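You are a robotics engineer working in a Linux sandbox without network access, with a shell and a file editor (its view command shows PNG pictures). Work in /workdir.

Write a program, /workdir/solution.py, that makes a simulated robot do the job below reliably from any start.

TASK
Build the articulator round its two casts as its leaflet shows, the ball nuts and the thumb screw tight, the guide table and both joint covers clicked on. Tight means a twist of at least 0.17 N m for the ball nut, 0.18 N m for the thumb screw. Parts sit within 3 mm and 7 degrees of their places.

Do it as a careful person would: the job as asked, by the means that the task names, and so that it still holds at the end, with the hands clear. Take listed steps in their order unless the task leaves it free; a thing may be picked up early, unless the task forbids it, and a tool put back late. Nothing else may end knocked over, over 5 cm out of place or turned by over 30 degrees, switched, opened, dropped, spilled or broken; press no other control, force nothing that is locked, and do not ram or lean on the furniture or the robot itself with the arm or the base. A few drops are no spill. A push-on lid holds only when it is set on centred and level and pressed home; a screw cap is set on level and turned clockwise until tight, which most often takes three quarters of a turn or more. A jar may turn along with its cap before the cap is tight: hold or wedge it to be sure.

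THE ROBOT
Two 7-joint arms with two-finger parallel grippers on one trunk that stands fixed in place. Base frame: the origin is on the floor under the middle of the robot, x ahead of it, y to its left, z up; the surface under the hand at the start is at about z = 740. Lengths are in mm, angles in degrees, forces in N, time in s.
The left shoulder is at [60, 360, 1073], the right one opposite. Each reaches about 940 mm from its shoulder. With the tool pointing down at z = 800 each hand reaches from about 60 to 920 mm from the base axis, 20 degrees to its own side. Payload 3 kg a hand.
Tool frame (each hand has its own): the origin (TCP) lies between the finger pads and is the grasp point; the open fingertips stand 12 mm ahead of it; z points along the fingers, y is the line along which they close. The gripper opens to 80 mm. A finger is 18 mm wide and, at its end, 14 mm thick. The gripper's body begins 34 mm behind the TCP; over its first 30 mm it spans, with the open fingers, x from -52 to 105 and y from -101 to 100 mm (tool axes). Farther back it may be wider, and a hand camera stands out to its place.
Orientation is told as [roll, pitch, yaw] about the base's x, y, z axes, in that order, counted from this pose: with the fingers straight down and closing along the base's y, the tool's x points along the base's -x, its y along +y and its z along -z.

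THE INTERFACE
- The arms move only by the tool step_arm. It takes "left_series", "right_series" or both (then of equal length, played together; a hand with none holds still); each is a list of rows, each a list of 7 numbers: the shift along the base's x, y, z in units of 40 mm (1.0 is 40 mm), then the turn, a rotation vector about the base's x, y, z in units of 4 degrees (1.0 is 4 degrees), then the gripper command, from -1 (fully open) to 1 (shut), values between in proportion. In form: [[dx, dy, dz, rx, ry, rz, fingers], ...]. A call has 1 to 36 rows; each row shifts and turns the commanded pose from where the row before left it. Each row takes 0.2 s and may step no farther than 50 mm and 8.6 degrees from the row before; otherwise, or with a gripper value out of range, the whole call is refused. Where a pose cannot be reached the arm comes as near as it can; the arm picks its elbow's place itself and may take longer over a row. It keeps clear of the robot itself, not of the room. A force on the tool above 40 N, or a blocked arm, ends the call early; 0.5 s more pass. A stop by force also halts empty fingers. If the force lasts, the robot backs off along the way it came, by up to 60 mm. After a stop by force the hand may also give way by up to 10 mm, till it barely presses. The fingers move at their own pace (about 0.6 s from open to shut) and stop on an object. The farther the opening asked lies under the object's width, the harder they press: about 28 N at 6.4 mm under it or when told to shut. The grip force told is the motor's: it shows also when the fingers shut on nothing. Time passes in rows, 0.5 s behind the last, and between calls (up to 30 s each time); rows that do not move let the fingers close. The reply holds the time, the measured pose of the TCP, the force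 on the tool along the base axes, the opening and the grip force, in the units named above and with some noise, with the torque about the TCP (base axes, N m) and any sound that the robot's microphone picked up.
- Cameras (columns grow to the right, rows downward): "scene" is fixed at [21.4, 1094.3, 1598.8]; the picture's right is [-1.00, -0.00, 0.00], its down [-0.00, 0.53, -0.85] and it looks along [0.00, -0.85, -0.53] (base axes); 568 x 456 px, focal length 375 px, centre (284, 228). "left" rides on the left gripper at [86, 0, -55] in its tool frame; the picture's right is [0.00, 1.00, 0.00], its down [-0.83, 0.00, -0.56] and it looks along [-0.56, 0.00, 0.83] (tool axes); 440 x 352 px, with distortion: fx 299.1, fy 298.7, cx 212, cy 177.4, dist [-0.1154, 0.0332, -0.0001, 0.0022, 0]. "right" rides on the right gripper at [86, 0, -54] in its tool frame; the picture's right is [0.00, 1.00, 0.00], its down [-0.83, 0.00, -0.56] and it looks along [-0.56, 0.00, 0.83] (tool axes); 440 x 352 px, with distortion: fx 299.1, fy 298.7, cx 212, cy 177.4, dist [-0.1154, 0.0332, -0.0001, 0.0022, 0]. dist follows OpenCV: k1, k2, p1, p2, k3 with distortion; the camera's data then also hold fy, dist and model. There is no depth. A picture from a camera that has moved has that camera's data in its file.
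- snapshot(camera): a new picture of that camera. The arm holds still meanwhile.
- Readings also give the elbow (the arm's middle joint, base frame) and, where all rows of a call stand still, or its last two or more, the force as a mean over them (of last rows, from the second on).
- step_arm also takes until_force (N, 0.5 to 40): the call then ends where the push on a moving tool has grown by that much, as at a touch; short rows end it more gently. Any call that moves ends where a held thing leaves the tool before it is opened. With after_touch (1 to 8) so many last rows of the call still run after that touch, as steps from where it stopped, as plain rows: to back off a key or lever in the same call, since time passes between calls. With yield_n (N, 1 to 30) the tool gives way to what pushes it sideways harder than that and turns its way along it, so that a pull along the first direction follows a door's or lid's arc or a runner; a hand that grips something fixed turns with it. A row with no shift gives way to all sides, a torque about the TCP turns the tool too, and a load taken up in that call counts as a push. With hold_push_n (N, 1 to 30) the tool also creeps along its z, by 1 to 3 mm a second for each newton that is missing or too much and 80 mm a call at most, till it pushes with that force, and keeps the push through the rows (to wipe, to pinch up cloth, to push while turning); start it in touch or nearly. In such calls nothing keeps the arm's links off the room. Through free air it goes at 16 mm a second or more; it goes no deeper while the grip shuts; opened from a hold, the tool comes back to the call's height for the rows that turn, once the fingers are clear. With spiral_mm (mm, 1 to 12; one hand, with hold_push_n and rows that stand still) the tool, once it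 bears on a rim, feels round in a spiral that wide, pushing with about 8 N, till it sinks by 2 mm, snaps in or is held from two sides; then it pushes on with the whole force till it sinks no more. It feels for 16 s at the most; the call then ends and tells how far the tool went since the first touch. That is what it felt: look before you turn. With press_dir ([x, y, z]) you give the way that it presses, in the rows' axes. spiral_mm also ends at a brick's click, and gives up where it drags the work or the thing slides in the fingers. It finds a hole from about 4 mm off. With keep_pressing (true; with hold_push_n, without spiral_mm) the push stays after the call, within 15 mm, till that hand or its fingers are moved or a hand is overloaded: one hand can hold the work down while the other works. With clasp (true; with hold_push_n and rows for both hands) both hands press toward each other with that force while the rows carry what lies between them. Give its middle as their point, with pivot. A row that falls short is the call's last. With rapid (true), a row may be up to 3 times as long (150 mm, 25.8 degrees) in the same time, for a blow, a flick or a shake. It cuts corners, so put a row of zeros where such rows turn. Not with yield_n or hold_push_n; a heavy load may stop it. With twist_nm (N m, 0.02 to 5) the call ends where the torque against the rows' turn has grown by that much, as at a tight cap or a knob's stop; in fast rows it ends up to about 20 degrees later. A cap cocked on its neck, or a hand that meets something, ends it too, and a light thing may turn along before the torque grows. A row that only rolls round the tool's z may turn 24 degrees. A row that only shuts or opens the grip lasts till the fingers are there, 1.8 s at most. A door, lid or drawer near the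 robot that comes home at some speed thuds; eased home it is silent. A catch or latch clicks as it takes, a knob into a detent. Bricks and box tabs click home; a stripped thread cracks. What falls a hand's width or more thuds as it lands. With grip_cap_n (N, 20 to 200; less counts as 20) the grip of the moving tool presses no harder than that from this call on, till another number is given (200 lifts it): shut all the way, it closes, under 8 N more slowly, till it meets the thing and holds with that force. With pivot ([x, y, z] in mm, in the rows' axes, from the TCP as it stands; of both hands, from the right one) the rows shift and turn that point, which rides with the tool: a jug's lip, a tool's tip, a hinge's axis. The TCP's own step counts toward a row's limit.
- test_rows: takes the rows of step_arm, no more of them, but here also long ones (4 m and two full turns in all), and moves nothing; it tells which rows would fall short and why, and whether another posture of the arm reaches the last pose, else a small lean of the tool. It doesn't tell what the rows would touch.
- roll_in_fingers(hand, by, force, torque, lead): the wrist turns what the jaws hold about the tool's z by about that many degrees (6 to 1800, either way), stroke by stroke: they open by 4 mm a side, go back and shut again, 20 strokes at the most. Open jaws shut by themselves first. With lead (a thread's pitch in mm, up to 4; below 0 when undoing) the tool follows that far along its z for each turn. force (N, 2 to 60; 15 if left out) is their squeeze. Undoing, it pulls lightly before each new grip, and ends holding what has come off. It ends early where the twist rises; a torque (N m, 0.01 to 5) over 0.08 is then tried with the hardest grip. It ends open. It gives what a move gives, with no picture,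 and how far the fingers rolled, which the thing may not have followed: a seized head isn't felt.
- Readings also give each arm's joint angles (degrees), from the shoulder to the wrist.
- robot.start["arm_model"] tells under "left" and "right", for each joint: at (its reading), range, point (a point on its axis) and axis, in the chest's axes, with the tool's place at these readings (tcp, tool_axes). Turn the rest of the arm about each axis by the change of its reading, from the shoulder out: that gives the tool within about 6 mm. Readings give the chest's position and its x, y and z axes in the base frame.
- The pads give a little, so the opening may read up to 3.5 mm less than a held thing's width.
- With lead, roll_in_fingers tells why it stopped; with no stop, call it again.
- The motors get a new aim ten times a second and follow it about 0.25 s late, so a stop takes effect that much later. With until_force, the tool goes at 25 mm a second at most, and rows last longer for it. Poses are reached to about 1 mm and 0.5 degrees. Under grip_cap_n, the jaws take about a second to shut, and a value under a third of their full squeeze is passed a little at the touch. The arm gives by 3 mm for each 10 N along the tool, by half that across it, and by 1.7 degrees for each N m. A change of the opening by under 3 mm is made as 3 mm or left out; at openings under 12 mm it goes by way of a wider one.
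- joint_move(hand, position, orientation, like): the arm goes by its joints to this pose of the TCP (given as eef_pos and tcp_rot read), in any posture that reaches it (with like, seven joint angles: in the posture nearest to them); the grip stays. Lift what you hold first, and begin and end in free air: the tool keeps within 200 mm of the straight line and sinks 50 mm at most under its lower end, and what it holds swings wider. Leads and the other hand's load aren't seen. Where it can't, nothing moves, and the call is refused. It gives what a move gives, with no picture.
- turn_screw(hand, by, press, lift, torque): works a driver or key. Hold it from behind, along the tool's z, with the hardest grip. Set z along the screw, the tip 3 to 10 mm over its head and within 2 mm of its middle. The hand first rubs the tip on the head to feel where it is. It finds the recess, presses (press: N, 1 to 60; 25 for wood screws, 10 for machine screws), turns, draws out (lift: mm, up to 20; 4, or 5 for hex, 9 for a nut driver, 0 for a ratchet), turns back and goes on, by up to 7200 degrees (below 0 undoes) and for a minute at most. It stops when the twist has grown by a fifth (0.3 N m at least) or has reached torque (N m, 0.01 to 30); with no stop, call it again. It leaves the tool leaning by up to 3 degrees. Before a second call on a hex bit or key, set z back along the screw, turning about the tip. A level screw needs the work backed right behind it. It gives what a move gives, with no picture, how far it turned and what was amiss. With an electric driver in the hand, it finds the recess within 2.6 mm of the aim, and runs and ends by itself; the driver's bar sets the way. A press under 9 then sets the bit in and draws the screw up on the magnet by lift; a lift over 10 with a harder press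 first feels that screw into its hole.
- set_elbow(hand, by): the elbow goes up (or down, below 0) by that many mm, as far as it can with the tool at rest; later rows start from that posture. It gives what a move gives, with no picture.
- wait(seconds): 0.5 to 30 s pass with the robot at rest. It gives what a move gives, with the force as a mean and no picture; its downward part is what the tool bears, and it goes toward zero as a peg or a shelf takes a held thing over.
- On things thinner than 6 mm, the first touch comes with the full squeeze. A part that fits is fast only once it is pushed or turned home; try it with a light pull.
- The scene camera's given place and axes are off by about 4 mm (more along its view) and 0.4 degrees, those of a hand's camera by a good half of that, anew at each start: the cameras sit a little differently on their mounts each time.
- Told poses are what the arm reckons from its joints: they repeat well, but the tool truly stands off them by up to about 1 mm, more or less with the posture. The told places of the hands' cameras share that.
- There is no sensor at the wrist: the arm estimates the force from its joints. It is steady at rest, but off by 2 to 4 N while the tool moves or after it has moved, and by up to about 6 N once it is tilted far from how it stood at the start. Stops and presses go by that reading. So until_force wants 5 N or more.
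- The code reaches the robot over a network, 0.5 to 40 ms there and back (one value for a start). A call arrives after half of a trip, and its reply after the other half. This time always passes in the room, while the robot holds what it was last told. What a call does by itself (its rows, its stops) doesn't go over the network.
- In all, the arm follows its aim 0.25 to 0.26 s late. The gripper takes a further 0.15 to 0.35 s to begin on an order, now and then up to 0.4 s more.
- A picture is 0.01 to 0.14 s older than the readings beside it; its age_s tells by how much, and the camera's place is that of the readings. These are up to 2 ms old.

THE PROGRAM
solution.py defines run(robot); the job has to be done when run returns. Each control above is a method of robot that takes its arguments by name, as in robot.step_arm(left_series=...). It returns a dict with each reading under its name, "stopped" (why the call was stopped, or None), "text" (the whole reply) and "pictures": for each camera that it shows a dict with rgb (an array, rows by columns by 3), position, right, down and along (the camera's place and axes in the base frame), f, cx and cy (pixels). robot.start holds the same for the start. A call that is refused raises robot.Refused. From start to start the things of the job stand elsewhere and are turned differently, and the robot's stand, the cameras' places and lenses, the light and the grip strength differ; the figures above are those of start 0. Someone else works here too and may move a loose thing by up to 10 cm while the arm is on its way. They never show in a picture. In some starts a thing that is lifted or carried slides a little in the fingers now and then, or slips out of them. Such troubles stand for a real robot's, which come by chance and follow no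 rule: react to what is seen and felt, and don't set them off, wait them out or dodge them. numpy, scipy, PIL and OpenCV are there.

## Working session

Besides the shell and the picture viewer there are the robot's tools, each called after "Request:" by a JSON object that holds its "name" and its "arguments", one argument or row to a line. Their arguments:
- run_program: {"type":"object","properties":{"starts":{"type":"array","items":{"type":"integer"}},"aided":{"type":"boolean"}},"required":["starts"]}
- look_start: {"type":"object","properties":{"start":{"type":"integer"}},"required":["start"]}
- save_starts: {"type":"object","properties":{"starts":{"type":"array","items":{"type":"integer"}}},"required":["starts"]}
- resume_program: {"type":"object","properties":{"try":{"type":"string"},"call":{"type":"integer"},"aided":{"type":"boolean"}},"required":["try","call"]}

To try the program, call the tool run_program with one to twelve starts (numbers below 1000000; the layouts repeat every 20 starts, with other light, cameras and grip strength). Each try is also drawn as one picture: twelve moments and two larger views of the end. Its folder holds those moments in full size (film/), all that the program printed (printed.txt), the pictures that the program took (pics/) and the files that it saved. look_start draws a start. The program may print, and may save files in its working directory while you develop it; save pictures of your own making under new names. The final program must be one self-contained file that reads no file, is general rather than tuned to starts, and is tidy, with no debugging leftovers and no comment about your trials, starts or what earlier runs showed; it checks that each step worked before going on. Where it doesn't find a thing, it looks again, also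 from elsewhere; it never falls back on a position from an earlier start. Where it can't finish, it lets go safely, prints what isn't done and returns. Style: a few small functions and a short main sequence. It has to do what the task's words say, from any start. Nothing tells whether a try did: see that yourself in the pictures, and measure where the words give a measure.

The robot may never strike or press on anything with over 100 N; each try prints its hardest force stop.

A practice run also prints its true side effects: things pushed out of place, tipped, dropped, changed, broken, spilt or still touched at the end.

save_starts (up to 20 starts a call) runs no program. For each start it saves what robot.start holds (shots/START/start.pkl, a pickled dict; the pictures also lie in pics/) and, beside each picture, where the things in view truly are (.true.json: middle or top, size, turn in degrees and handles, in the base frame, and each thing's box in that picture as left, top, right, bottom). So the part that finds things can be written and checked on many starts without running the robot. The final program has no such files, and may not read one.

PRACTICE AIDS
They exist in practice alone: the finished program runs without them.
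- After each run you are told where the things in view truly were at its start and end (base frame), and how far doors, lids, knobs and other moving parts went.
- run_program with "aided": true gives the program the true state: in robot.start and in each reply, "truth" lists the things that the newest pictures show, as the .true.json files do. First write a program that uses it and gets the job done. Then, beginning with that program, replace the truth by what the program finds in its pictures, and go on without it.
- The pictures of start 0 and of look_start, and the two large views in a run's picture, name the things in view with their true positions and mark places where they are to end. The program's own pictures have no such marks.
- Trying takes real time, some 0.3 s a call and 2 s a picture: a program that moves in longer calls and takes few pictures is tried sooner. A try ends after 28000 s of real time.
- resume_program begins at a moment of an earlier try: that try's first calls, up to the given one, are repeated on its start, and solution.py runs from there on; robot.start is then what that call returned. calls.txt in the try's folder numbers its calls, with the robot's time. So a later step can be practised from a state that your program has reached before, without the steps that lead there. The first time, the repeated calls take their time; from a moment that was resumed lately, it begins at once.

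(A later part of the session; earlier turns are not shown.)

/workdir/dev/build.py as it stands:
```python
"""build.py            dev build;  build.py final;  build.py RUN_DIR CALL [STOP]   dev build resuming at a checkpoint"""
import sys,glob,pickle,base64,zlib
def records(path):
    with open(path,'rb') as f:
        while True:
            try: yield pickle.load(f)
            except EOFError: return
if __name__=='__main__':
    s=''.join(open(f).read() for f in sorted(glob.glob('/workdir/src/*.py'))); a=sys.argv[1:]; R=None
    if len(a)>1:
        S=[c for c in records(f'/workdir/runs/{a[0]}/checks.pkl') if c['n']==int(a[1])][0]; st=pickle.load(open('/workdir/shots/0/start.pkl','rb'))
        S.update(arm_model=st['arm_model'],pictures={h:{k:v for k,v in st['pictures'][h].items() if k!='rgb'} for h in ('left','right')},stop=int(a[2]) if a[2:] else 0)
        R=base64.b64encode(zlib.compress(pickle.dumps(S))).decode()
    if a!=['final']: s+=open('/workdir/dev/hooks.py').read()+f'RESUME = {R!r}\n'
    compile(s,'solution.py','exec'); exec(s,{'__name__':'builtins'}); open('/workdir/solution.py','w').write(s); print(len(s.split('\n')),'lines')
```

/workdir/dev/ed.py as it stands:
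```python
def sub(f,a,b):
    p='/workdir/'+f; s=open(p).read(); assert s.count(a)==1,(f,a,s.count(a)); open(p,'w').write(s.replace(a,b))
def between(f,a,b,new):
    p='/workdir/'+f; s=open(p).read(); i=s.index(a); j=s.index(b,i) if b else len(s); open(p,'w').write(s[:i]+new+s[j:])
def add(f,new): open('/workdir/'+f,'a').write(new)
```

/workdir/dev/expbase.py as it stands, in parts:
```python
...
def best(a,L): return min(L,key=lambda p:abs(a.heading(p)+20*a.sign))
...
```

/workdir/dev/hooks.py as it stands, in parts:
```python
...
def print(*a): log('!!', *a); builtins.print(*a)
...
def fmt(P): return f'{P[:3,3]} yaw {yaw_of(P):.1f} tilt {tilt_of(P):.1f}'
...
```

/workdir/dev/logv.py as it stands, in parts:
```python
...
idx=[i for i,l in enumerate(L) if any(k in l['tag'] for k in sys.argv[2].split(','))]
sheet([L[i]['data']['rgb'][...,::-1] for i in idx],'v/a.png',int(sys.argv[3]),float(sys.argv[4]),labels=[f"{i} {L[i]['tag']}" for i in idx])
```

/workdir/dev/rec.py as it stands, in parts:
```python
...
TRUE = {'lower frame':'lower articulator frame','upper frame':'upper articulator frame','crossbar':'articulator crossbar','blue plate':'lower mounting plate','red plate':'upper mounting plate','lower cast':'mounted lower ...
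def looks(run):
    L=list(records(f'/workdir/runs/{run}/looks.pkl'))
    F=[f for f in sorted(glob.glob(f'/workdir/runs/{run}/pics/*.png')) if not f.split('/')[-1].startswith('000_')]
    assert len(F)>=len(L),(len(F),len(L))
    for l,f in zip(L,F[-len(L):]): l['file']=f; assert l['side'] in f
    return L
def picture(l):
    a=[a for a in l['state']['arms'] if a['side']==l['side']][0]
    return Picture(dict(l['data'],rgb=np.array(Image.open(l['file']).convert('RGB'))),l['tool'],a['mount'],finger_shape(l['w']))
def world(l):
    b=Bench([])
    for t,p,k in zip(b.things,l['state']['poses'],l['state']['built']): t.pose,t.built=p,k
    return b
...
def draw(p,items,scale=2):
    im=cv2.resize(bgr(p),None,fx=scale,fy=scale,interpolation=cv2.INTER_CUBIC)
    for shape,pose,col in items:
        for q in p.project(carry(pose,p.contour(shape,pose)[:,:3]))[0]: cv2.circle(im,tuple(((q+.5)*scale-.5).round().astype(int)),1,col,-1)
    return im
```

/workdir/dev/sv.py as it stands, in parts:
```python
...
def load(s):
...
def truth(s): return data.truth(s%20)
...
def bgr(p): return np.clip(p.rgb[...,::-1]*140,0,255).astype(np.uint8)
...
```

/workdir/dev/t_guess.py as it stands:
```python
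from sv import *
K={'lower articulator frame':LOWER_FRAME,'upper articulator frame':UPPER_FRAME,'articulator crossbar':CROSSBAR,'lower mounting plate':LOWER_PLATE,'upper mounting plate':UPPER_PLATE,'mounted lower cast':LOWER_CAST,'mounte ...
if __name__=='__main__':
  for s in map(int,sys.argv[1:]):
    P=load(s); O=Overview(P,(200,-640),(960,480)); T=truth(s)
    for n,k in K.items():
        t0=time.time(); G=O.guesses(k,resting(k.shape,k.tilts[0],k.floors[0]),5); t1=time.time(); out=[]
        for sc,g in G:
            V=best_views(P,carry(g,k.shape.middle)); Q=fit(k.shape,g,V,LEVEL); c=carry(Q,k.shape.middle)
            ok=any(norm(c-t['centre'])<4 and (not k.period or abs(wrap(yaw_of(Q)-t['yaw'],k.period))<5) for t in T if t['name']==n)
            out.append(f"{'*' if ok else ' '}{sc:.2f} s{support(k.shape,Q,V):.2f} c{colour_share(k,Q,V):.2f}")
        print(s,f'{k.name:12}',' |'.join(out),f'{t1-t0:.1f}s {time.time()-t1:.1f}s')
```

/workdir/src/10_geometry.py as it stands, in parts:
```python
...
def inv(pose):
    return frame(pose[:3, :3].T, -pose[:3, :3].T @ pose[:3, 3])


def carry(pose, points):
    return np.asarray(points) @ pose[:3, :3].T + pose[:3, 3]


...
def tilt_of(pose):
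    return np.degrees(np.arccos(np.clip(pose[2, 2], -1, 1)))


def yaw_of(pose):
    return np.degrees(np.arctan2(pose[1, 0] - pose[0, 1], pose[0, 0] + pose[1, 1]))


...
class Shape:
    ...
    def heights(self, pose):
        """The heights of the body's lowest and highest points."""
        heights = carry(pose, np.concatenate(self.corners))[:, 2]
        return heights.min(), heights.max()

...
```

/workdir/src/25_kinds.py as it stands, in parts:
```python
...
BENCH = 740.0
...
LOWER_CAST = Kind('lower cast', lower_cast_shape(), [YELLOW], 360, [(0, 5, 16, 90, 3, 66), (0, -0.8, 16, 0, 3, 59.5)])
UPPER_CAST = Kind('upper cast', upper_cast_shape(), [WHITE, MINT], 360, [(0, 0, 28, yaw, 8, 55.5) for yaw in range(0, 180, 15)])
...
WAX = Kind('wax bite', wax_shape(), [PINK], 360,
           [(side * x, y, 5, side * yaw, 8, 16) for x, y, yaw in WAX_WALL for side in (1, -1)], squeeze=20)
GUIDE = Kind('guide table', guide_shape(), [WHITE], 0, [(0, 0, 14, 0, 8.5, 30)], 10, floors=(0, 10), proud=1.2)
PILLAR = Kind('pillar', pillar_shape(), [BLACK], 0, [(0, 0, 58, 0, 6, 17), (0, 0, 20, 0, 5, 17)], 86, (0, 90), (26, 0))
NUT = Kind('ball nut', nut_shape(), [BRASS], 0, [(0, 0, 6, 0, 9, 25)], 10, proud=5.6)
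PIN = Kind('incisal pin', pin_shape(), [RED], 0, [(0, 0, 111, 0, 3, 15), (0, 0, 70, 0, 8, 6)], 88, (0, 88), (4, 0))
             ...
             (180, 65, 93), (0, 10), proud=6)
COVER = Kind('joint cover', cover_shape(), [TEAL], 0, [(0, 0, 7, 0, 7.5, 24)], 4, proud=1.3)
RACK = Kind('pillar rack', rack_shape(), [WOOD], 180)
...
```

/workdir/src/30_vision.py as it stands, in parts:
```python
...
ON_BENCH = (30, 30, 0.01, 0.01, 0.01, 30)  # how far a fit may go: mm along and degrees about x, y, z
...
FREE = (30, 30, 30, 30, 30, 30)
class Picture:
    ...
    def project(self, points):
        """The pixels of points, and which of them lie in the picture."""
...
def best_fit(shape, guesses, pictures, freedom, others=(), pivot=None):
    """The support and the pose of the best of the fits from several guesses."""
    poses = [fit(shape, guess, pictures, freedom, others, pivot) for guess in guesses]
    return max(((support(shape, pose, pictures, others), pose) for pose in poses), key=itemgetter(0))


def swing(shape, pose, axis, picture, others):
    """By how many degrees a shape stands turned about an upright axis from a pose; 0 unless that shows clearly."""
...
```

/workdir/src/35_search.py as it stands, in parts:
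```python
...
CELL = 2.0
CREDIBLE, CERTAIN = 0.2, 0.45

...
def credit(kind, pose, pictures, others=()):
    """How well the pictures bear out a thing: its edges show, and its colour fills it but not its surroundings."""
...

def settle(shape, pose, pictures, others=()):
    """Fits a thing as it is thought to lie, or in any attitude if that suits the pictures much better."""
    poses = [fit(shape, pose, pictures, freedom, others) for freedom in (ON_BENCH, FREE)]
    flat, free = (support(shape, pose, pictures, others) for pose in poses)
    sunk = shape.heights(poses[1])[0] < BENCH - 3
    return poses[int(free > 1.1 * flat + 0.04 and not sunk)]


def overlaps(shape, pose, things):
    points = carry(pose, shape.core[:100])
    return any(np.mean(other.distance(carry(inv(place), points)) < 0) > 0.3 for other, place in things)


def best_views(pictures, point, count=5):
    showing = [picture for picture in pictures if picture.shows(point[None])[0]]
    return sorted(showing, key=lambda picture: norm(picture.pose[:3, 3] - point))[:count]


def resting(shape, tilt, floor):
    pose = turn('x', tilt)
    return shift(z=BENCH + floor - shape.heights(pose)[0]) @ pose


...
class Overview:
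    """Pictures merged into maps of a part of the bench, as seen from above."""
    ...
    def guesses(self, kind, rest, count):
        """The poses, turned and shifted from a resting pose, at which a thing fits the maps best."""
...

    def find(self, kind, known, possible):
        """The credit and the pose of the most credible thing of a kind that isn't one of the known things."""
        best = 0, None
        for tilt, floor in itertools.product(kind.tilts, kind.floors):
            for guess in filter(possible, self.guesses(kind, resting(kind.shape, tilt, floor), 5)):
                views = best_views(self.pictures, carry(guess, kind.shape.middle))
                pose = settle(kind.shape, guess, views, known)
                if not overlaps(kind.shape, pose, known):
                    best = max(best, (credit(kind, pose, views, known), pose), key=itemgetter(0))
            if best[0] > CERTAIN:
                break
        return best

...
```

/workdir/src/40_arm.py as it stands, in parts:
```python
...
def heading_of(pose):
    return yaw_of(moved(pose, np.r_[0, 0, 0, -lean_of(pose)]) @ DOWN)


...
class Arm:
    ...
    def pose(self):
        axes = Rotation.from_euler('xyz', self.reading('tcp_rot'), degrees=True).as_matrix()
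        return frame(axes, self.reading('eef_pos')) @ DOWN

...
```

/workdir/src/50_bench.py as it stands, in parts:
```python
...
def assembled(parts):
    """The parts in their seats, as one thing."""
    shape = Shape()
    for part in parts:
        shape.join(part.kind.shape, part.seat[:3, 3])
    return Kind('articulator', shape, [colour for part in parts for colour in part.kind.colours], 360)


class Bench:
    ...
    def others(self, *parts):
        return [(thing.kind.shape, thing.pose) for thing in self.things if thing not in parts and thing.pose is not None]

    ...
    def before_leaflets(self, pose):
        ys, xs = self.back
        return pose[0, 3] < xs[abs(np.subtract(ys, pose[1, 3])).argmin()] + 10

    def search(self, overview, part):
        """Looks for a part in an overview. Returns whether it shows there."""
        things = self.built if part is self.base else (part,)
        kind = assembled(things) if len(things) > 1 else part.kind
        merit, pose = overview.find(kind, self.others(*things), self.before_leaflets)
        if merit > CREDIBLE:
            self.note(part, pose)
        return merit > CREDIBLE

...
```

Request:
{"name": "resume_program", "arguments": {
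  "try": "030_start16",
  "call": 595,
  "aided": true
}}

```text
start 16: the program ran to its end; ended at 1108 s after 137 calls; force stops 0; side effects: none; picture: runs/032_start16/film.png
truly, at the start (base frame, mm): lower articulator frame middle [608.0, -165.0, 791.0], turned -89.0 degrees; articulator pillar middle [718.0, -387.0, 799.0], turned -91.0 degrees; articulator pillar middle [717.0, -437.0, 799.0], turned -91.0 degrees; articulator crossbar middle [670.0, -5.0, 745.0], turned -90.0 degrees; lower mounting plate middle [372.0, -296.0, 747.0], turned 125.0 degrees; mounted lower cast middle [562.0, -331.0, 757.0], turned -91.0 degrees; wax bite record middle [731.0, -311.0, 744.0], turned -89.0 degrees; mounted upper cast middle [393.0, -191.0, 759.0], turned 149.0 degrees; upper mounting plate middle [483.0, -447.0, 745.0], turned -23.0 degrees; upper articulator frame middle [548.0, -10.0, 745.0], turned -90.0 degrees; incisal pin middle [715.0, -486.0, 804.0], turned -91.0 degrees; ball nut middle [722.0, 45.0, 752.0], turned 15.0 degrees; ball nut middle [470.0, -226.0, 752.0], turned -99.0 degrees; incisal guide table middle [658.0, -333.0, 749.0], turned 133.0 degrees; thumb screw middle [631.0, -450.0, 758.0], turned -51.0 degrees; joint cover middle [384.0, 8.0, 747.0], turned 138.0 degrees
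truly, at the end (base frame, mm): lower articulator frame middle [607.0, -165.0, 791.0], turned -90.0 degrees; articulator pillar middle [675.0, -110.0, 790.0], turned -76.0 degrees; articulator pillar middle [674.0, -220.0, 790.0], turned -50.0 degrees; articulator crossbar middle [675.0, -165.0, 828.0], turned -90.0 degrees; lower mounting plate middle [615.0, -165.0, 764.0], turned 89.0 degrees; mounted lower cast middle [615.0, -165.0, 783.0], turned -92.0 degrees; wax bite record middle [614.0, -165.0, 801.0], turned -93.0 degrees; mounted upper cast middle [615.0, -165.0, 821.0], turned -93.0 degrees; upper mounting plate middle [616.0, -165.0, 840.0], turned 85.0 degrees; upper articulator frame middle [608.0, -164.0, 849.0], turned -91.0 degrees; incisal pin middle [543.0, -164.0, 827.0], turned -87.0 degrees; ball nut middle [674.0, -220.0, 845.0], turned 52.0 degrees; ball nut middle [675.0, -110.0, 845.0], turned -114.0 degrees; incisal guide table middle [543.0, -164.0, 758.0], turned 92.0 degrees; thumb screw middle [616.0, -165.0, 854.0], turned 47.0 degrees; joint cover middle [384.0, 8.0, 747.0], turned 138.0 degrees
The articulator is built.
```

```bash
cd /workdir; cut -d']' -f2- runs/032_start16/log.txt | cut -c1-140 | tail -48
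```

```text
   pick right lean 180 at [0. 0. 4.] room 10.0 26
   recheck1 c0.44 [ 630.2 -450.4  776. ] yaw 106.6 tilt 180.0 TRUE d[0.8 0.4 0.4] yaw 0 tilt 180
   recheck2 c0.34 [ 630.3 -450.4  776. ] yaw 135.3 tilt 180.0 TRUE d[0.7 0.4 0.4] yaw 0 tilt 180
   picked w 4.8 27.9 off [ 0.   0.  -0.1] yaw 0.0 tilt 0.0
 hand_over
   regard 0.45 was 0.45 d [ 0. -0.  0.] [ 0. -0. -0.]  w 4.8 TRUE d[ 0.3 -0.  -0.1] yaw 0 tilt 90
   regard 0.57 was 0.56 d [-0.  -0.   0.1] [-0. -0.  0.]  w 26.4 TRUE d[-0.2  0.8 -0.1] yaw 0 tilt 0
   down [ 0.7 -0.1  0. ] F [-1.3  0.1  2.1]
     t 133 0.02 sw 0.0 z-0.1 F9 est -90.0 [-90.0, 0, 0, -1, -1, -2] 
     t R
     t 403 0.04 sw 0.0 z0.9 F7 est -90.0 [-90.0, 0, -1, -1, -1, -3] 
     t R
     t 673 0.04 sw 0.0 z0.8 F8 est -90.0 [-90.0, 0, -1, -1, -1, -3] 
     t R
     t 943 0.10 sw 0.0 z0.3 F8 est -90.0 [-90.0, 0, -1, -2, -2, -3] 
     t R
     t 1213 0.08 sw 0.0 z0.5 F7 est -90.0 [-90.0, 0, -1, -2, -2, -4] 
     t R
     t 1483 0.23 sw 0.0 z0.5 F8 est -90.0 [-90.0, -1, -1, -2, -2, -5] 
     t R
     t 1753 0.12 sw 0.0 z-0.0 F10 est -90.0 [-90.0, -1, -1, -2, -2, -5] 
     t R
     t 2023 0.10 sw 0.0 z-0.2 F7 est -90.0 [-90.0, -1, -2, -2, -3, -6] 
     t R
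     t 2070 0.07 sw 0.0 z-0.4 F10 est -90.0 [-90.0, -1, -2, -3, -3, -6] 
     t 2065 0.01 sw 0.0 z-0.4 F-0 est -90.0 [-90.0, -1, -2, -3, -3, -5] 
     t 2060 0.09 sw 0.5 z-0.4 F-0 est -89.5 [-90.0, -1, -2, -3, -3, -5] 
     t 2055 0.05 sw 0.0 z-0.4 F-0 est -89.5 [-90.0, -1, -2, -3, -3, -4] 
     t 2050 0.04 sw 0.0 z-0.4 F-0 est -89.5 [-90.0, -1, -2, -3, -3, -4] 
     t 2062 0.17 sw 0.0 z-0.5 F12 est -89.5 [-90.0, -1, -2, -3, -3, -4] 
     t 2074 0.01 sw -0.5 z-0.4 F12 est -90.0 [-90.0, -1, -2, -3, -3, -4] 
     t 2086 0.07 sw 0.0 z-0.5 F12 est -90.0 [-90.0, -1, -2, -3, -3, -4] 
     t 2098 0.07 sw -0.5 z-0.5 F13 est -90.5 [-90.0, -1, -2, -3, -3, -4] 
     t 2110 0.15 sw 0.5 z-0.4 F13 est -90.0 [-90.0, -1, -2, -3, -3, -4] 
     t 2122 0.07 sw 0.0 z-0.5 F11 est -90.0 [-90.0, -1, -2, -3, -3, -4] 
     t 2134 0.00 sw -0.5 z-0.5 F11 est -90.5 [-90.0, -1, -2, -2, -3, -4] 
     t 2146 0.04 sw 0.5 z-0.4 F14 est -90.0 [-90.0, -1, -2, -2, -3, -4] 
     t 2158 0.11 sw 0.0 z-0.5 F13 est -90.0 [-90.0, -1, -2, -2, -3, -4] 
     t 2170 0.20 sw 0.0 z-0.5 F14 est -90.0 [-90.0, -1, -2, -3, -3, -4] 
     t 2176 0.25 sw 0.0 z-0.5 F12 est -90.0 [-90.0, -1, -2, -3, -3, -4] 
     t 2182 0.30 sw -0.5 z-0.5 F12 est -90.5 [-90.0, -1, -2, -3, -3, -4] 
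     t 2188 0.36 sw 0.5 z-0.6 F11 est -90.0 [-90.0, -1, -2, -3, -3, -4] 
     t 2194 0.36 sw 0.0 z-0.6 F12 est -90.0 [-90.0, -1, -2, -3, -3, -4] TIGHT
   frame left 0.57 [ 615.1 -164.6  740. ] yaw -90.0 tilt 0.0 TRUE d[-0.7 -0.4  0. ] yaw -0 tilt 0
   verify c0.55 [ 0.2  0.6 -0. ] yaw -1.9 tilt 0.0 TRUE d[ 0.9 -0.4 -0.8] yaw 0 tilt 0
   stack yaws [-90.0, -1, -2, -3, -3, -5]
 !! The articulator is built.
 end real 1976
```

```bash
cd /workdir && cat > dev/t_sw.py <<'E'
exec(open('/workdir/dev/rec.py').read())
L=looks(sys.argv[1])
for l in L:
    if 'advance' not in l['tag']: continue
    b=world(l); p=picture(l); out=[]; T={t['name']:t['yaw'] for t in l['truth']}; t0=time.time()
    for ks in ((UPPER_CAST,),(WAX,),(LOWER_CAST,WAX,UPPER_CAST)):
        parts=tuple(q for q in b.parts if q.kind in ks)
        out.append(swing(assembled(parts).shape,b.base.pose,b.base.pose[:3,3],p,b.others(*parts))+yaw_of(b.base.pose)-T[TRUE['lower frame']])
    print(l['i'],f'{heading_of(p.tool):.0f}',np.round(out,1),[T.get(TRUE[k.name],np.nan)-T[TRUE['lower frame']] for k in (UPPER_CAST,WAX)],f'{time.time()-t0:.1f}')
E
OMP_NUM_THREADS=1 python3 dev/t_sw.py 032_start16
```

```text
7 137 [-11.5  -7.    3. ] [-1.0, -1.0] 0.1
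8 137 [-12.    3.5   2.5] [-1.0, -1.0] 0.1
9 137 [-12.   -8.    1.5] [-1.0, -1.0] 0.1
10 137 [-12.   -7.5  -0.5] [-2.0, -2.0] 0.1
11 137 [-12.5   1.   -8.5] [-2.0, -2.0] 0.1
12 137 [-12.   -1.5  -0. ] [-2.0, -2.0] 0.1
13 137 [-12.5  -2.   -1.5] [-2.0, -2.0] 0.1
14 137 [-12.5  -2.5  -2. ] [-3.0, -2.0] 0.1
15 -0 [-3. -0. -3.] [-3.0, -3.0] 0.1
16 5 [ 2. -0. -0.] [-3.0, -3.0] 0.1
17 10 [ 2.5  7.  -0. ] [-3.0, -3.0] 0.1
18 15 [ 0.5 -2.5 -2.5] [-3.0, -3.0] 0.1
19 20 [ 0.5 -1.5 -1.5] [-3.0, -3.0] 0.1
20 8 [1.  2.5 0.5] [-3.0, -3.0] 0.1
21 -4 [-2.  -1.5 -2. ] [-3.0, -3.0] 0.1
22 -16 [-5.  -3.5 -4. ] [-3.0, -3.0] 0.1
23 -28 [-0. -4. -0.] [-3.0, -3.0] 0.1
24 -40 [-0.5 -3.5 -0.5] [-3.0, -3.0] 0.1
25 -52 [-5.5 -4.  -0. ] [-3.0, -3.0] 0.1
26 -64 [-0. -4. -0.] [-3.0, -2.0] 0.1
27 -76 [-0.5 -4.  -0.5] [-3.0, -2.0] 0.1
28 -88 [-0.  -4.  -3.5] [-3.0, -2.0] 0.1
29 -100 [-0.  -3.5 -3.5] [-3.0, -3.0] 0.1
30 -106 [-0.  -3.5 -0. ] [-3.0, -3.0] 0.1
31 -112 [-0.  -3.5 -0. ] [-3.0, -3.0] 0.1
32 -117 [-0.5 -3.5 -3. ] [-3.0, -3.0] 0.1
33 -123 [-0.  -3.5 -0. ] [-3.0, -3.0] 0.1
```

```bash
cd /workdir; cut -c1-150 runs/030_start24/log.txt | sed -n '/==== guide/,$p' | head -34
```

```text
[59 120s p26] ==== guide table real 161
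[64 134s p28]   frame left 0.62 [588.3 -52.5 740. ] yaw -93.9 tilt 0.0 TRUE d[ 0.  -0.1 -0. ] yaw -0 tilt 0
[64 134s p28]   pick left lean 0 at [ 0.   0.  22.5] room 10.0 50
[66 138s p29]   recheck1 c0.06 [691.9 188.  740. ] yaw -0.1 tilt 0.0 TRUE d[50.1 53.   3.7] yaw 0 tilt 62
[66 138s p29] !! Guide table: the guide table is not where it lay.
[66 138s p29] free_hands
[69 141s p29] relocate
[81 160s p35]   find guide table 0.48 [741.4 241.  740. ] yaw -8.9 tilt 0.0
[85 169s p37]   frame left 0.59 [588.  -52.5 740. ] yaw -94.0 tilt 0.0 TRUE d[ 0.4 -0.  -0. ] yaw -0 tilt 0
[85 169s p37]   pick left lean 0 at [ 0.  -0.  22.5] room 10.0 50
[87 173s p38]   recheck1 c0.53 [740.9 241.5 740. ] yaw -8.9 tilt 0.0 TRUE d[ 3.1  1.5 -0.3] yaw 0 tilt 40
[89 176s p39]   recheck2 c0.25 [740.9 241.4 740. ] yaw -8.9 tilt 0.0 TRUE d[ 3.1  1.6 -0.3] yaw 0 tilt 40
[91 179s p39] !! Guide table: the fingers missed it.
[91 179s p39] free_hands
[94 182s p39] relocate
[102 196s p43]   find guide table 0.21 [799.1 148.8 740. ] yaw 3.8 tilt 0.0
[102 196s p43] put_aside
[102 196s p43] !! Guide table: no hand can get at it.
[102 196s p43] free_hands
[105 206s p43] relocate
[117 226s p49]   find guide table 0.25 [800.9 155.9 750. ] yaw -3.2 tilt 0.0
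[117 226s p49] put_aside
[117 226s p49] !! Guide table: no hand can get at it.
[117 226s p49] free_hands
[120 236s p49] relocate
[132 256s p55]   find guide table 0.24 [800.7 156.3 750. ] yaw -2.6 tilt 0.0
[132 256s p55] put_aside
[132 256s p55] !! Guide table: no hand can get at it.
[132 256s p55] free_hands
[135 266s p55] relocate
[147 286s p61]   find guide table 0.24 [800.7 156.4 750. ] yaw -1.3 tilt 0.0
[147 286s p61] ==== thumb screw real 272
[147 286s p61] put_aside
[147 286s p61]   pick left lean 180 at [0. 0. 4.] room 4.4 26
```

```bash
cd /workdir && cat > dev/show.py <<'E'
exec(open('/workdir/dev/rec.py').read())
L=looks(sys.argv[1]); ims=[]
for i in map(int,sys.argv[2:]):
    im=bgr(picture(L[i])); cv2.putText(im,f"{i} {L[i]['tag']}",(4,16),0,0.5,(0,255,255),1); ims.append(im)
cv2.imwrite('v/a.png',np.vstack([np.hstack((ims+[0*ims[0]]*2)[k:k+3]) for k in range(0,len(ims),3)]))
E
python3 dev/show.py 030_start24 37 38 39 40 41 42; python3 - <<'E'
exec(open('/workdir/dev/rec.py').read())
L=looks('030_start24')
for i in range(36,50): print(i,L[i]['side'],L[i]['tool'][:3,3].round(),[(t['centre'],t['tilt']) for t in L[i]['truth'] if 'guide' in t['name']])
E
cut -c1-150 runs/030_start24/log.txt | tail -22
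```

```text
36 left [589. -53. 930.] [([744.0, 243.0, 749.0], 40)]
37 left [742. 240. 827.] [([744.0, 243.0, 749.0], 40)]
38 left [741. 241. 763.] [([744.0, 243.0, 749.0], 40)]
39 left [670. 150. 980.] [([745.0, 243.0, 755.0], 93)]
40 left [670. 290. 980.] [([745.0, 243.0, 755.0], 93)]
41 left [759. 290. 974.] [([745.0, 243.0, 755.0], 93)]
42 left [759. 149. 975.] [([745.0, 243.0, 755.0], 93)]
43 left [670.  10. 979.] [([745.0, 243.0, 755.0], 93)]
44 left [671. 149. 980.] [([745.0, 243.0, 755.0], 93)]
45 left [670. 290. 980.] [([745.0, 243.0, 755.0], 93)]
46 left [759. 289. 976.] [([745.0, 243.0, 755.0], 93)]
47 left [759. 149. 975.] [([745.0, 243.0, 755.0], 93)]
48 left [759.  10. 975.] [([745.0, 243.0, 755.0], 93)]
49 left [669.  10. 979.] [([745.0, 243.0, 755.0], 93)]
[132 256s p55]   find guide table 0.24 [800.7 156.3 750. ] yaw -2.6 tilt 0.0
[132 256s p55] put_aside
[132 256s p55] !! Guide table: no hand can get at it.
[132 256s p55] free_hands
[135 266s p55] relocate
[147 286s p61]   find guide table 0.24 [800.7 156.4 750. ] yaw -1.3 tilt 0.0
[147 286s p61] ==== thumb screw real 272
[147 286s p61] put_aside
[147 286s p61]   pick left lean 180 at [0. 0. 4.] room 4.4 26
[149 297s p62]   recheck1 c0.34 [768.3 130.3 776. ] yaw 130.3 tilt 180.0 TRUE d[ 0.7 -0.3  0.5] yaw 0 tilt 180
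[151 300s p63]   recheck2 c0.23 [768.5 130.3 776. ] yaw 35.8 tilt 180.0 TRUE d[ 0.5 -0.3  0.5] yaw 0 tilt 180
[154 302s p64]   picked w 4.6 32.2 off [-0.1 -0.  -0. ] yaw 0.0 tilt 0.0
[156 306s p65]   regard 0.42 was 0.26 d [ 2.6 -0.1 -1. ] [ 0.  -2.1 -0. ] ADOPTED w 4.6 TRUE d[-0.8  0.6 -0.1] yaw 0 tilt 180
[158 309s p65]   down [ 1.3 -0.4  1.6] F [ 3.5 -0.2  0.8]
[161 313s p65] put_aside
[161 313s p65]   pick left lean 40 at [-5.3  1.4 20.5] room 3.9 50
[162 322s p65]    # left hand out of reach, approached as far as the arm can: row 25 (row 25: joint 3, 7 at its end (1 is at the shoulder)
[162 322s p65] !! Guide table: a place was out of reach.
[162 322s p65] free_hands
[165 325s p65] !! Stopped: gave up on the guide table.
[165 325s p65] !! Not done: guide table, lower cast, wax bite, upper cast, red plate, pillar, pillar, crossbar, ball nut, ball nut, upper frame, incis
[165 325s p65] end real 296
```

View /workdir/v/a.png

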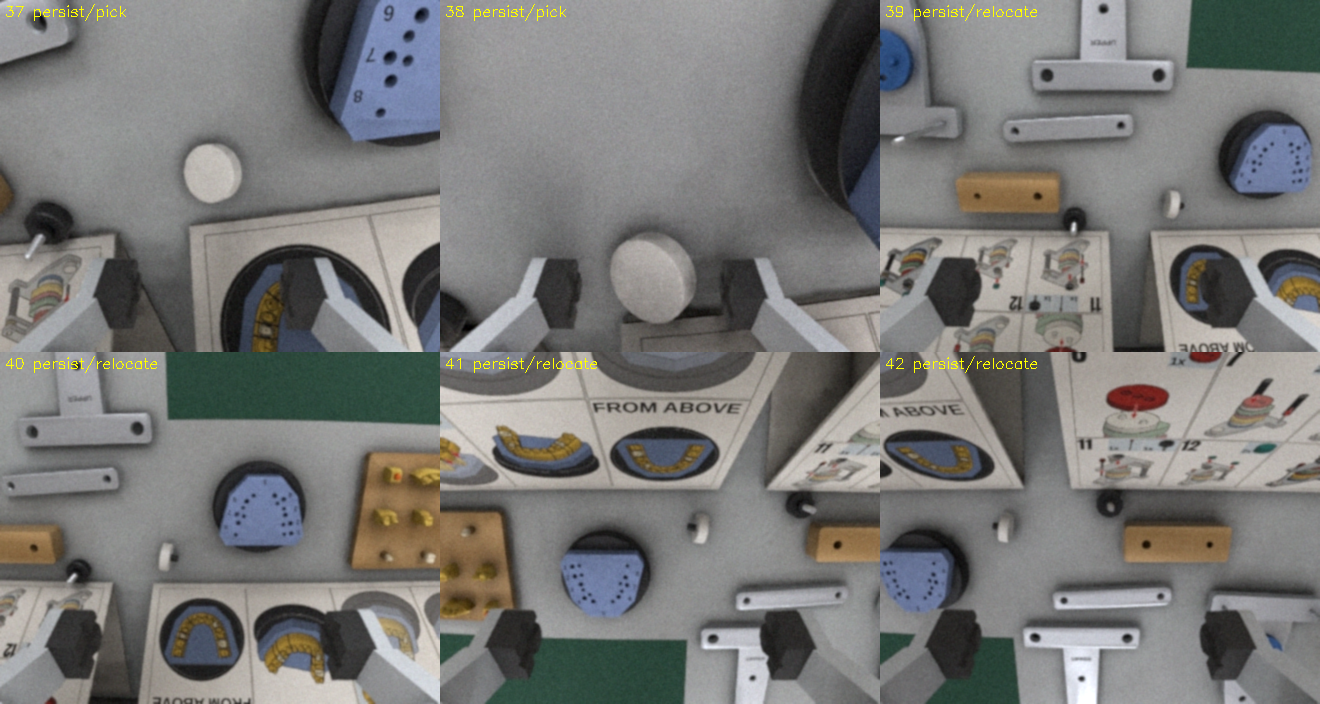

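```bash
cd /workdir; python3 - <<'E'
exec(open('/workdir/dev/ed.py').read())
between('src/35_search.py','def settle(','def overlaps(','''def settle(shape, pose, pictures, others=()):
    """Fits a thing as it is thought to lie, unless the pictures clearly show it raised or tipped."""
    (flat_merit, flat), (free_merit, free) = (best_fit(shape, [pose], pictures, freedom, others) for freedom in (ON_BENCH, FREE))
    differs = tilt_of(inv(flat) @ free) > 5 or abs(carry(free, shape.middle) - carry(flat, shape.middle))[2] > 2.5
    return free if differs and free_merit > 1.1 * flat_merit + 0.04 and shape.heights(free)[0] > BENCH - 3 else flat


''')
sub('src/35_search.py','def find(self, kind, known, possible):','def find(self, kind, known, possible, enough):')
sub('src/35_search.py','if best[0] > CERTAIN:','if best[0] > enough:')
sub('src/35_search.py','CREDIBLE, CERTAIN = 0.2, 0.45','CREDIBLE, CERTAIN = 0.22, 0.45')
sub('src/50_bench.py','self.before_leaflets)','self.before_leaflets, CERTAIN if part.pose is None else 1)')
sub('src/50_bench.py','.argmin()] + 10','.argmin()] - 2')
sub('src/25_kinds.py','10, floors=(0, 10), proud=1.2)','10, (0, 40, 93, 180), (0, 10), proud=1.2)')
sub('src/25_kinds.py','10, proud=5.6)','10, (0, 90, 127), proud=5.8)')
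sub('src/25_kinds.py','4, proud=1.3)','4, (0, 90), proud=1.3)')
E
cat dev/t_chart.py dev/t_plan.py dev/data.py
```

```text
from t_guess import *
NAME={k:n for n,k in K.items()}
def err(k,Q,T):
    m=carry(Q,k.shape.middle); t=min([t for t in T if t['name']==NAME[k]],key=lambda t:norm(m-t['centre']),default=None)
    return (norm(m-t['centre']),abs(wrap(yaw_of(Q)-t['yaw'],k.period)) if k.period else 0,abs(tilt_of(Q)-t['tilt'])) if t else (0,0,0)
if __name__=='__main__':
  find=Overview.find
  def spy(self,k,*a):
    c,Q=find(self,k,*a); e=err(k,Q,T) if Q is not None else (999,0,0)
    out.append(f'{c:.2f}'[1:]+(f'[{k.name} {e[0]:.0f}mm {e[1]:.0f} {e[2]:.0f}]' if max(e)>3 else '')); return c,Q
  Overview.find=spy
  for s in map(int,sys.argv[1:]):
    P=load(s); T=truth(s); out=[]; t0=time.time(); B=Bench(); B.chart(P); print(s,*out,f'{time.time()-t0:.0f}s',flush=True)
    pickle.dump(([t.pose for t in B.things],B.scenery,B.back),open(f'/workdir/dev/worlds/{s}.pkl','wb'))
from t_guess import *
class R: start=pickle.load(open('/workdir/shots/0/start.pkl','rb'))
def arms():
    a,b=Arm(R,'right'),Arm(R,'left'); a.other,b.other=b,a; return [a,b]
def world(s):
    B=Bench(arms()); P,B.scenery,B.back=pickle.load(open(f'/workdir/dev/worlds/{s}.pkl','rb'))
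    for t,p in zip(B.things,P): t.pose=p
    O=Overview([],(200,-768),(1000,768)); O.leaflet_foot=B.back[1]; B.scenery=np.r_[B.scenery[B.scenery[:,2]<775],O.leaflets()]
    return B
def go(B,part,aside):
    t0=time.time(); pl=Planner(B,part,aside); c,r=pl.taking()
    if not r: out.append(f'{part.kind.name}:NONE'); return False
    a,g=r; m=pl.room(part.pose@g.tool,g.width)[0]; s=f'{a.side[0]}'+(f' lean{g.lean}' if g.lean else '')+(f' m{m:.1f}' if m<4 else '')
    if pl.turns_over(g): c,o=pl.passing(g,a.other,a); s+=f' >c{c:.0f}'; a,g=a.other,o
    c,p=pl.placing(a,g); B.arms=[a,a.other]; part.pose=p
    if len(s)>1 or aside: out.append(f'{part.kind.name}:'+s+(f' ->{p[:2,3]}' if aside else ''))
    return True
if __name__=='__main__':
  for s in map(int,sys.argv[1:]):
    B=world(s); out=[]; t0=time.time()
    for part in B.parts:
        if boxed_in(B,part): out.append('BOXED'); go(B,part,True)
    for part in B.parts:
        for o in in_the_way(B,part): out.append('WAY'); go(B,o,True)
        if not go(B,part,False): go(B,part,True); go(B,part,False)
        part.built=True
    print(s,f'{time.time()-t0:.0f}s',' | '.join(out),flush=True)
import pickle,json,numpy as np,glob
def survey(s): return pickle.load(open(f'/workdir/runs/00{8 if s<10 else 9}_start{s}/pics.pkl','rb'))
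def truth(s):
    out=[]
    L=json.load(open(f'/workdir/shots/{s}/pics/000_scene.true.json'))['things']
    for p in survey(s): L=L+(p['truth'] or [])
    for t in L:
        if not any(o['name']==t['name'] and np.linalg.norm(np.subtract(o['centre'],t['centre']))<5 for o in out): out.append(t)
    return out
```

```bash
cd /workdir && sed -i 's/B=Bench();/B=Bench([]);/' dev/t_chart.py && ls dev/worlds | tr '\n' ' ' && export OMP_NUM_THREADS=1 && (timeout 560 python3 dev/t_chart.py 40 41 2 43 44 45 6 47 8 9 > v/c1.txt 2>&1 & timeout 560 python3 dev/t_chart.py 50 11 52 53 54 15 16 17 58 59 > v/c2.txt 2>&1; wait); cat v/c1.txt v/c2.txt
```

```text
11.pkl 15.pkl 16.pkl 17.pkl 2.pkl 40.pkl 41.pkl 43.pkl 44.pkl 45.pkl 47.pkl 50.pkl 52.pkl 53.pkl 54.pkl 58.pkl 59.pkl 6.pkl 8.pkl 9.pkl 40 .52 .72 .34 .63 .45 .55 .52 .55 .38 .31 .67 .49 .35 .54 .52 .49 .61 .59 58s
41 .62 .70 .39 .70 .53 .68 .54 .46 .42 .40 .69 .66 .41 .74 .55 .47 .61 .59 56s
2 .57 .57 .34 .57 .49[incisal pin 205mm 0 28] .67 .46 .42 .39 .34 .52 .50 .51 .57 .46 .37 .51 .43 51s
43 .47 .59 .42 .41 .59 .43 .54 .49 .41 .41 .58 .75 .45 .75 .48 .31 .49 .47 57s
44 .50 .47 .32 .47 .41 .71 .56 .54 .36 .34 .56 .73 .27 .56 .51 .48 .67 .66 58s
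45 .45 .66 .38 .67 .36[incisal pin 5mm 0 1] .48 .40 .45 .37 .30 .50 .42 .42 .66 .40 .37 .47 .47 64s
6 .57 .50 .43 .54 .46[incisal pin 143mm 0 27] .66 .55 .50 .50 .49 .67 .67 .39 .60 .49 .45 .63 .58 46s
47 .60 .70 .39 .65 .51 .41 .66 .57 .33 .31 .63 .60 .39 .64[guide table 1mm 0 4] .48 .47 .64 .56 56s
8 .57 .73 .39 .68 .47 .70 .60 .62 .48 .45 .69 .63 .49 .75 .53 .46 .69 .63 37s
9 .52 .60 .28 .54 .40[incisal pin 6mm 0 1] .68 .50 .57 .47 .41 .58 .61 .37 .62 .42 .42 .56 .42 52s
50 .51 .63 .42 .66 .48 .77 .46 .54 .45 .35 .75 .77 .40 .80 .52 .52 .67 .58 56s
11 .58 .63 .42 .58 .51 .64 .59 .59 .50 .47 .67 .67 .38 .73 .50 .43 .62 .56[joint cover 474mm 0 0] 50s
52 .51 .59 .43 .59 .42 .65 .45 .50 .38 .33 .68 .68 .35 .72 .48 .46 .55[joint cover 152mm 0 0] .55 62s
53 .55 .69 .42 .53 .48 .71 .53 .40 .44 .31 .56 .60 .34 .74 .57 .49 .63 .57 55s
54 .58 .55 .50 .54 .52 .61 .54 .49 .43 .40 .56 .74 .38 .67 .49 .47 .60 .57 52s
15 .61 .64 .44 .57 .53 .70 .62 .58 .55 .50 .64 .70 .49 .74 .48 .47 .63 .61 39s
16 .62 .71 .41 .69 .49 .72 .60 .57 .43 .42 .71 .71 .54 .77 .54 .50 .68 .64 45s
17 .56 .65 .41 .61 .49 .70 .62 .48 .58 .53 .67 .67 .41 .72 .46 .40 .68 .54 47s
58 .57 .64 .39 .51 .49 .60 .52 .45 .39 .35 .71 .73 .53 .77 .51 .46 .69 .66 50s
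59 .56 .49 .45 .59 .54 .70 .63 .49 .43 .43 .71 .71 .41 .54 .53 .41 .67[joint cover 343mm 0 0] .58 51s
```

```bash
cd /workdir && cat > dev/t_pin.py <<'E'
exec(open('/workdir/dev/rec.py').read())
ims=[]
for s in map(int,sys.argv[1:]):
    P=load(s); T=[t for t in truth(s) if t['name']=='incisal pin'][0]; O=Overview(P,(200,-768),(1000,768)); print(s,T['centre'],T['tilt'],T['foot_top_z'])
    R=[]
    for tilt,floor in ((0,4),(0,0)):
        for g in O.guesses(PIN,resting(PIN.shape,tilt,floor),5):
            V=best_views(P,carry(g,PIN.shape.middle)); q=settle(PIN.shape,g,V); c=credit(PIN,q,V); R.append((c,g,q,V))
    R.sort(key=lambda r:-r[0])
    for c,g,q,V in R[:4]: print('  ',f'{c:.2f}',g[:3,3],fmt(q),len(V))
    c,g,q,V=R[0]; row=[]
    for v in (V*3)[:4]:
        im=np.pad(draw(v,[(PIN.shape,q,(0,255,0))],2),((200,200),(200,200),(0,0))); x,y=(v.project(carry(q,PIN.shape.middle))[0]*2).astype(int)+200; row.append(im[y-130:y+130,x-130:x+130])
    ims.append(np.hstack(row))
cv2.imwrite('v/a.png',np.vstack(ims))
E
OMP_NUM_THREADS=1 python3 dev/t_pin.py 2 6 45 9
```

```text
2 [691.0, -319.0, 804.0] 1 [744.0, 864.0]
   0.49 [ 688. -502.  740.] [ 737.4 -540.   740.6] yaw -3 tilt 29 1
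   0.35 [ 694. -316.  744.] [ 691.5 -318.3  744. ] yaw 2 tilt 0 2
   0.28 [ 694. -316.  740.] [ 693.1 -317.   740. ] yaw 4 tilt 0 2
   0.16 [ 688. -502.  744.] [ 688.4 -502.2  744. ] yaw -5 tilt 0 1
6 [738.0, -382.0, 804.0] 1 [744.0, 864.0]
   0.46 [ 688. -502.  740.] [ 737.3 -539.6  739.6] yaw -4 tilt 28 1
   0.33 [ 734. -382.  744.] [ 737.1 -380.6  744. ] yaw 1 tilt 0 2
   0.29 [ 744. -378.  740.] [ 740.3 -379.5  740. ] yaw 5 tilt 0 2
   0.16 [ 744. -378.  744.] [ 743.7 -378.6  744. ] yaw 1 tilt 0 2
45 [804.0, -366.0, 804.0] 1 [744.0, 864.0]
   0.29 [ 804. -364.  740.] [ 803.5 -364.7  740. ] yaw -4 tilt 0 5
   0.28 [ 804. -364.  744.] [ 803.7 -363.9  744. ] yaw -6 tilt 0 4
   0.06 [ 466. -364.  740.] [ 466.1 -364.2  740. ] yaw 1 tilt 0 2
   0.06 [ 466. -364.  744.] [ 467.1 -364.3  744. ] yaw 3 tilt 0 2
9 [727.0, -485.0, 804.0] 1 [744.0, 864.0]
   0.40 [ 732. -486.  740.] [ 730.6 -485.6  740. ] yaw 3 tilt 0 1
   0.39 [ 732. -486.  744.] [ 727.8 -484.5  744. ] yaw -7 tilt 0 1
   0.20 [ 690. -530.  740.] [ 691.4 -531.3  740. ] yaw -12 tilt 0 1
   0.14 [ 690. -530.  744.] [ 689.6 -530.3  744. ] yaw -5 tilt 0 1Traceback (most recent call last):
  File "/workdir/dev/t_pin.py", line 15, in <module>
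    cv2.imwrite('v/a.png',np.vstack(ims))
                          ~~~~~~~~~^^^^^
    return _nx.concatenate(arrs, 0, dtype=dtype, casting=casting)
           ~~~~~~~~~~~~~~~^^^^^^^^^^^^^^^^^^^^^^^^^^^^^^^^^^^^^^^
ValueError: all the input array dimensions except for the concatenation axis must match exactly, but along dimension 1, the array at index 0 has size 780 and the array at index 2 has size 1040
```

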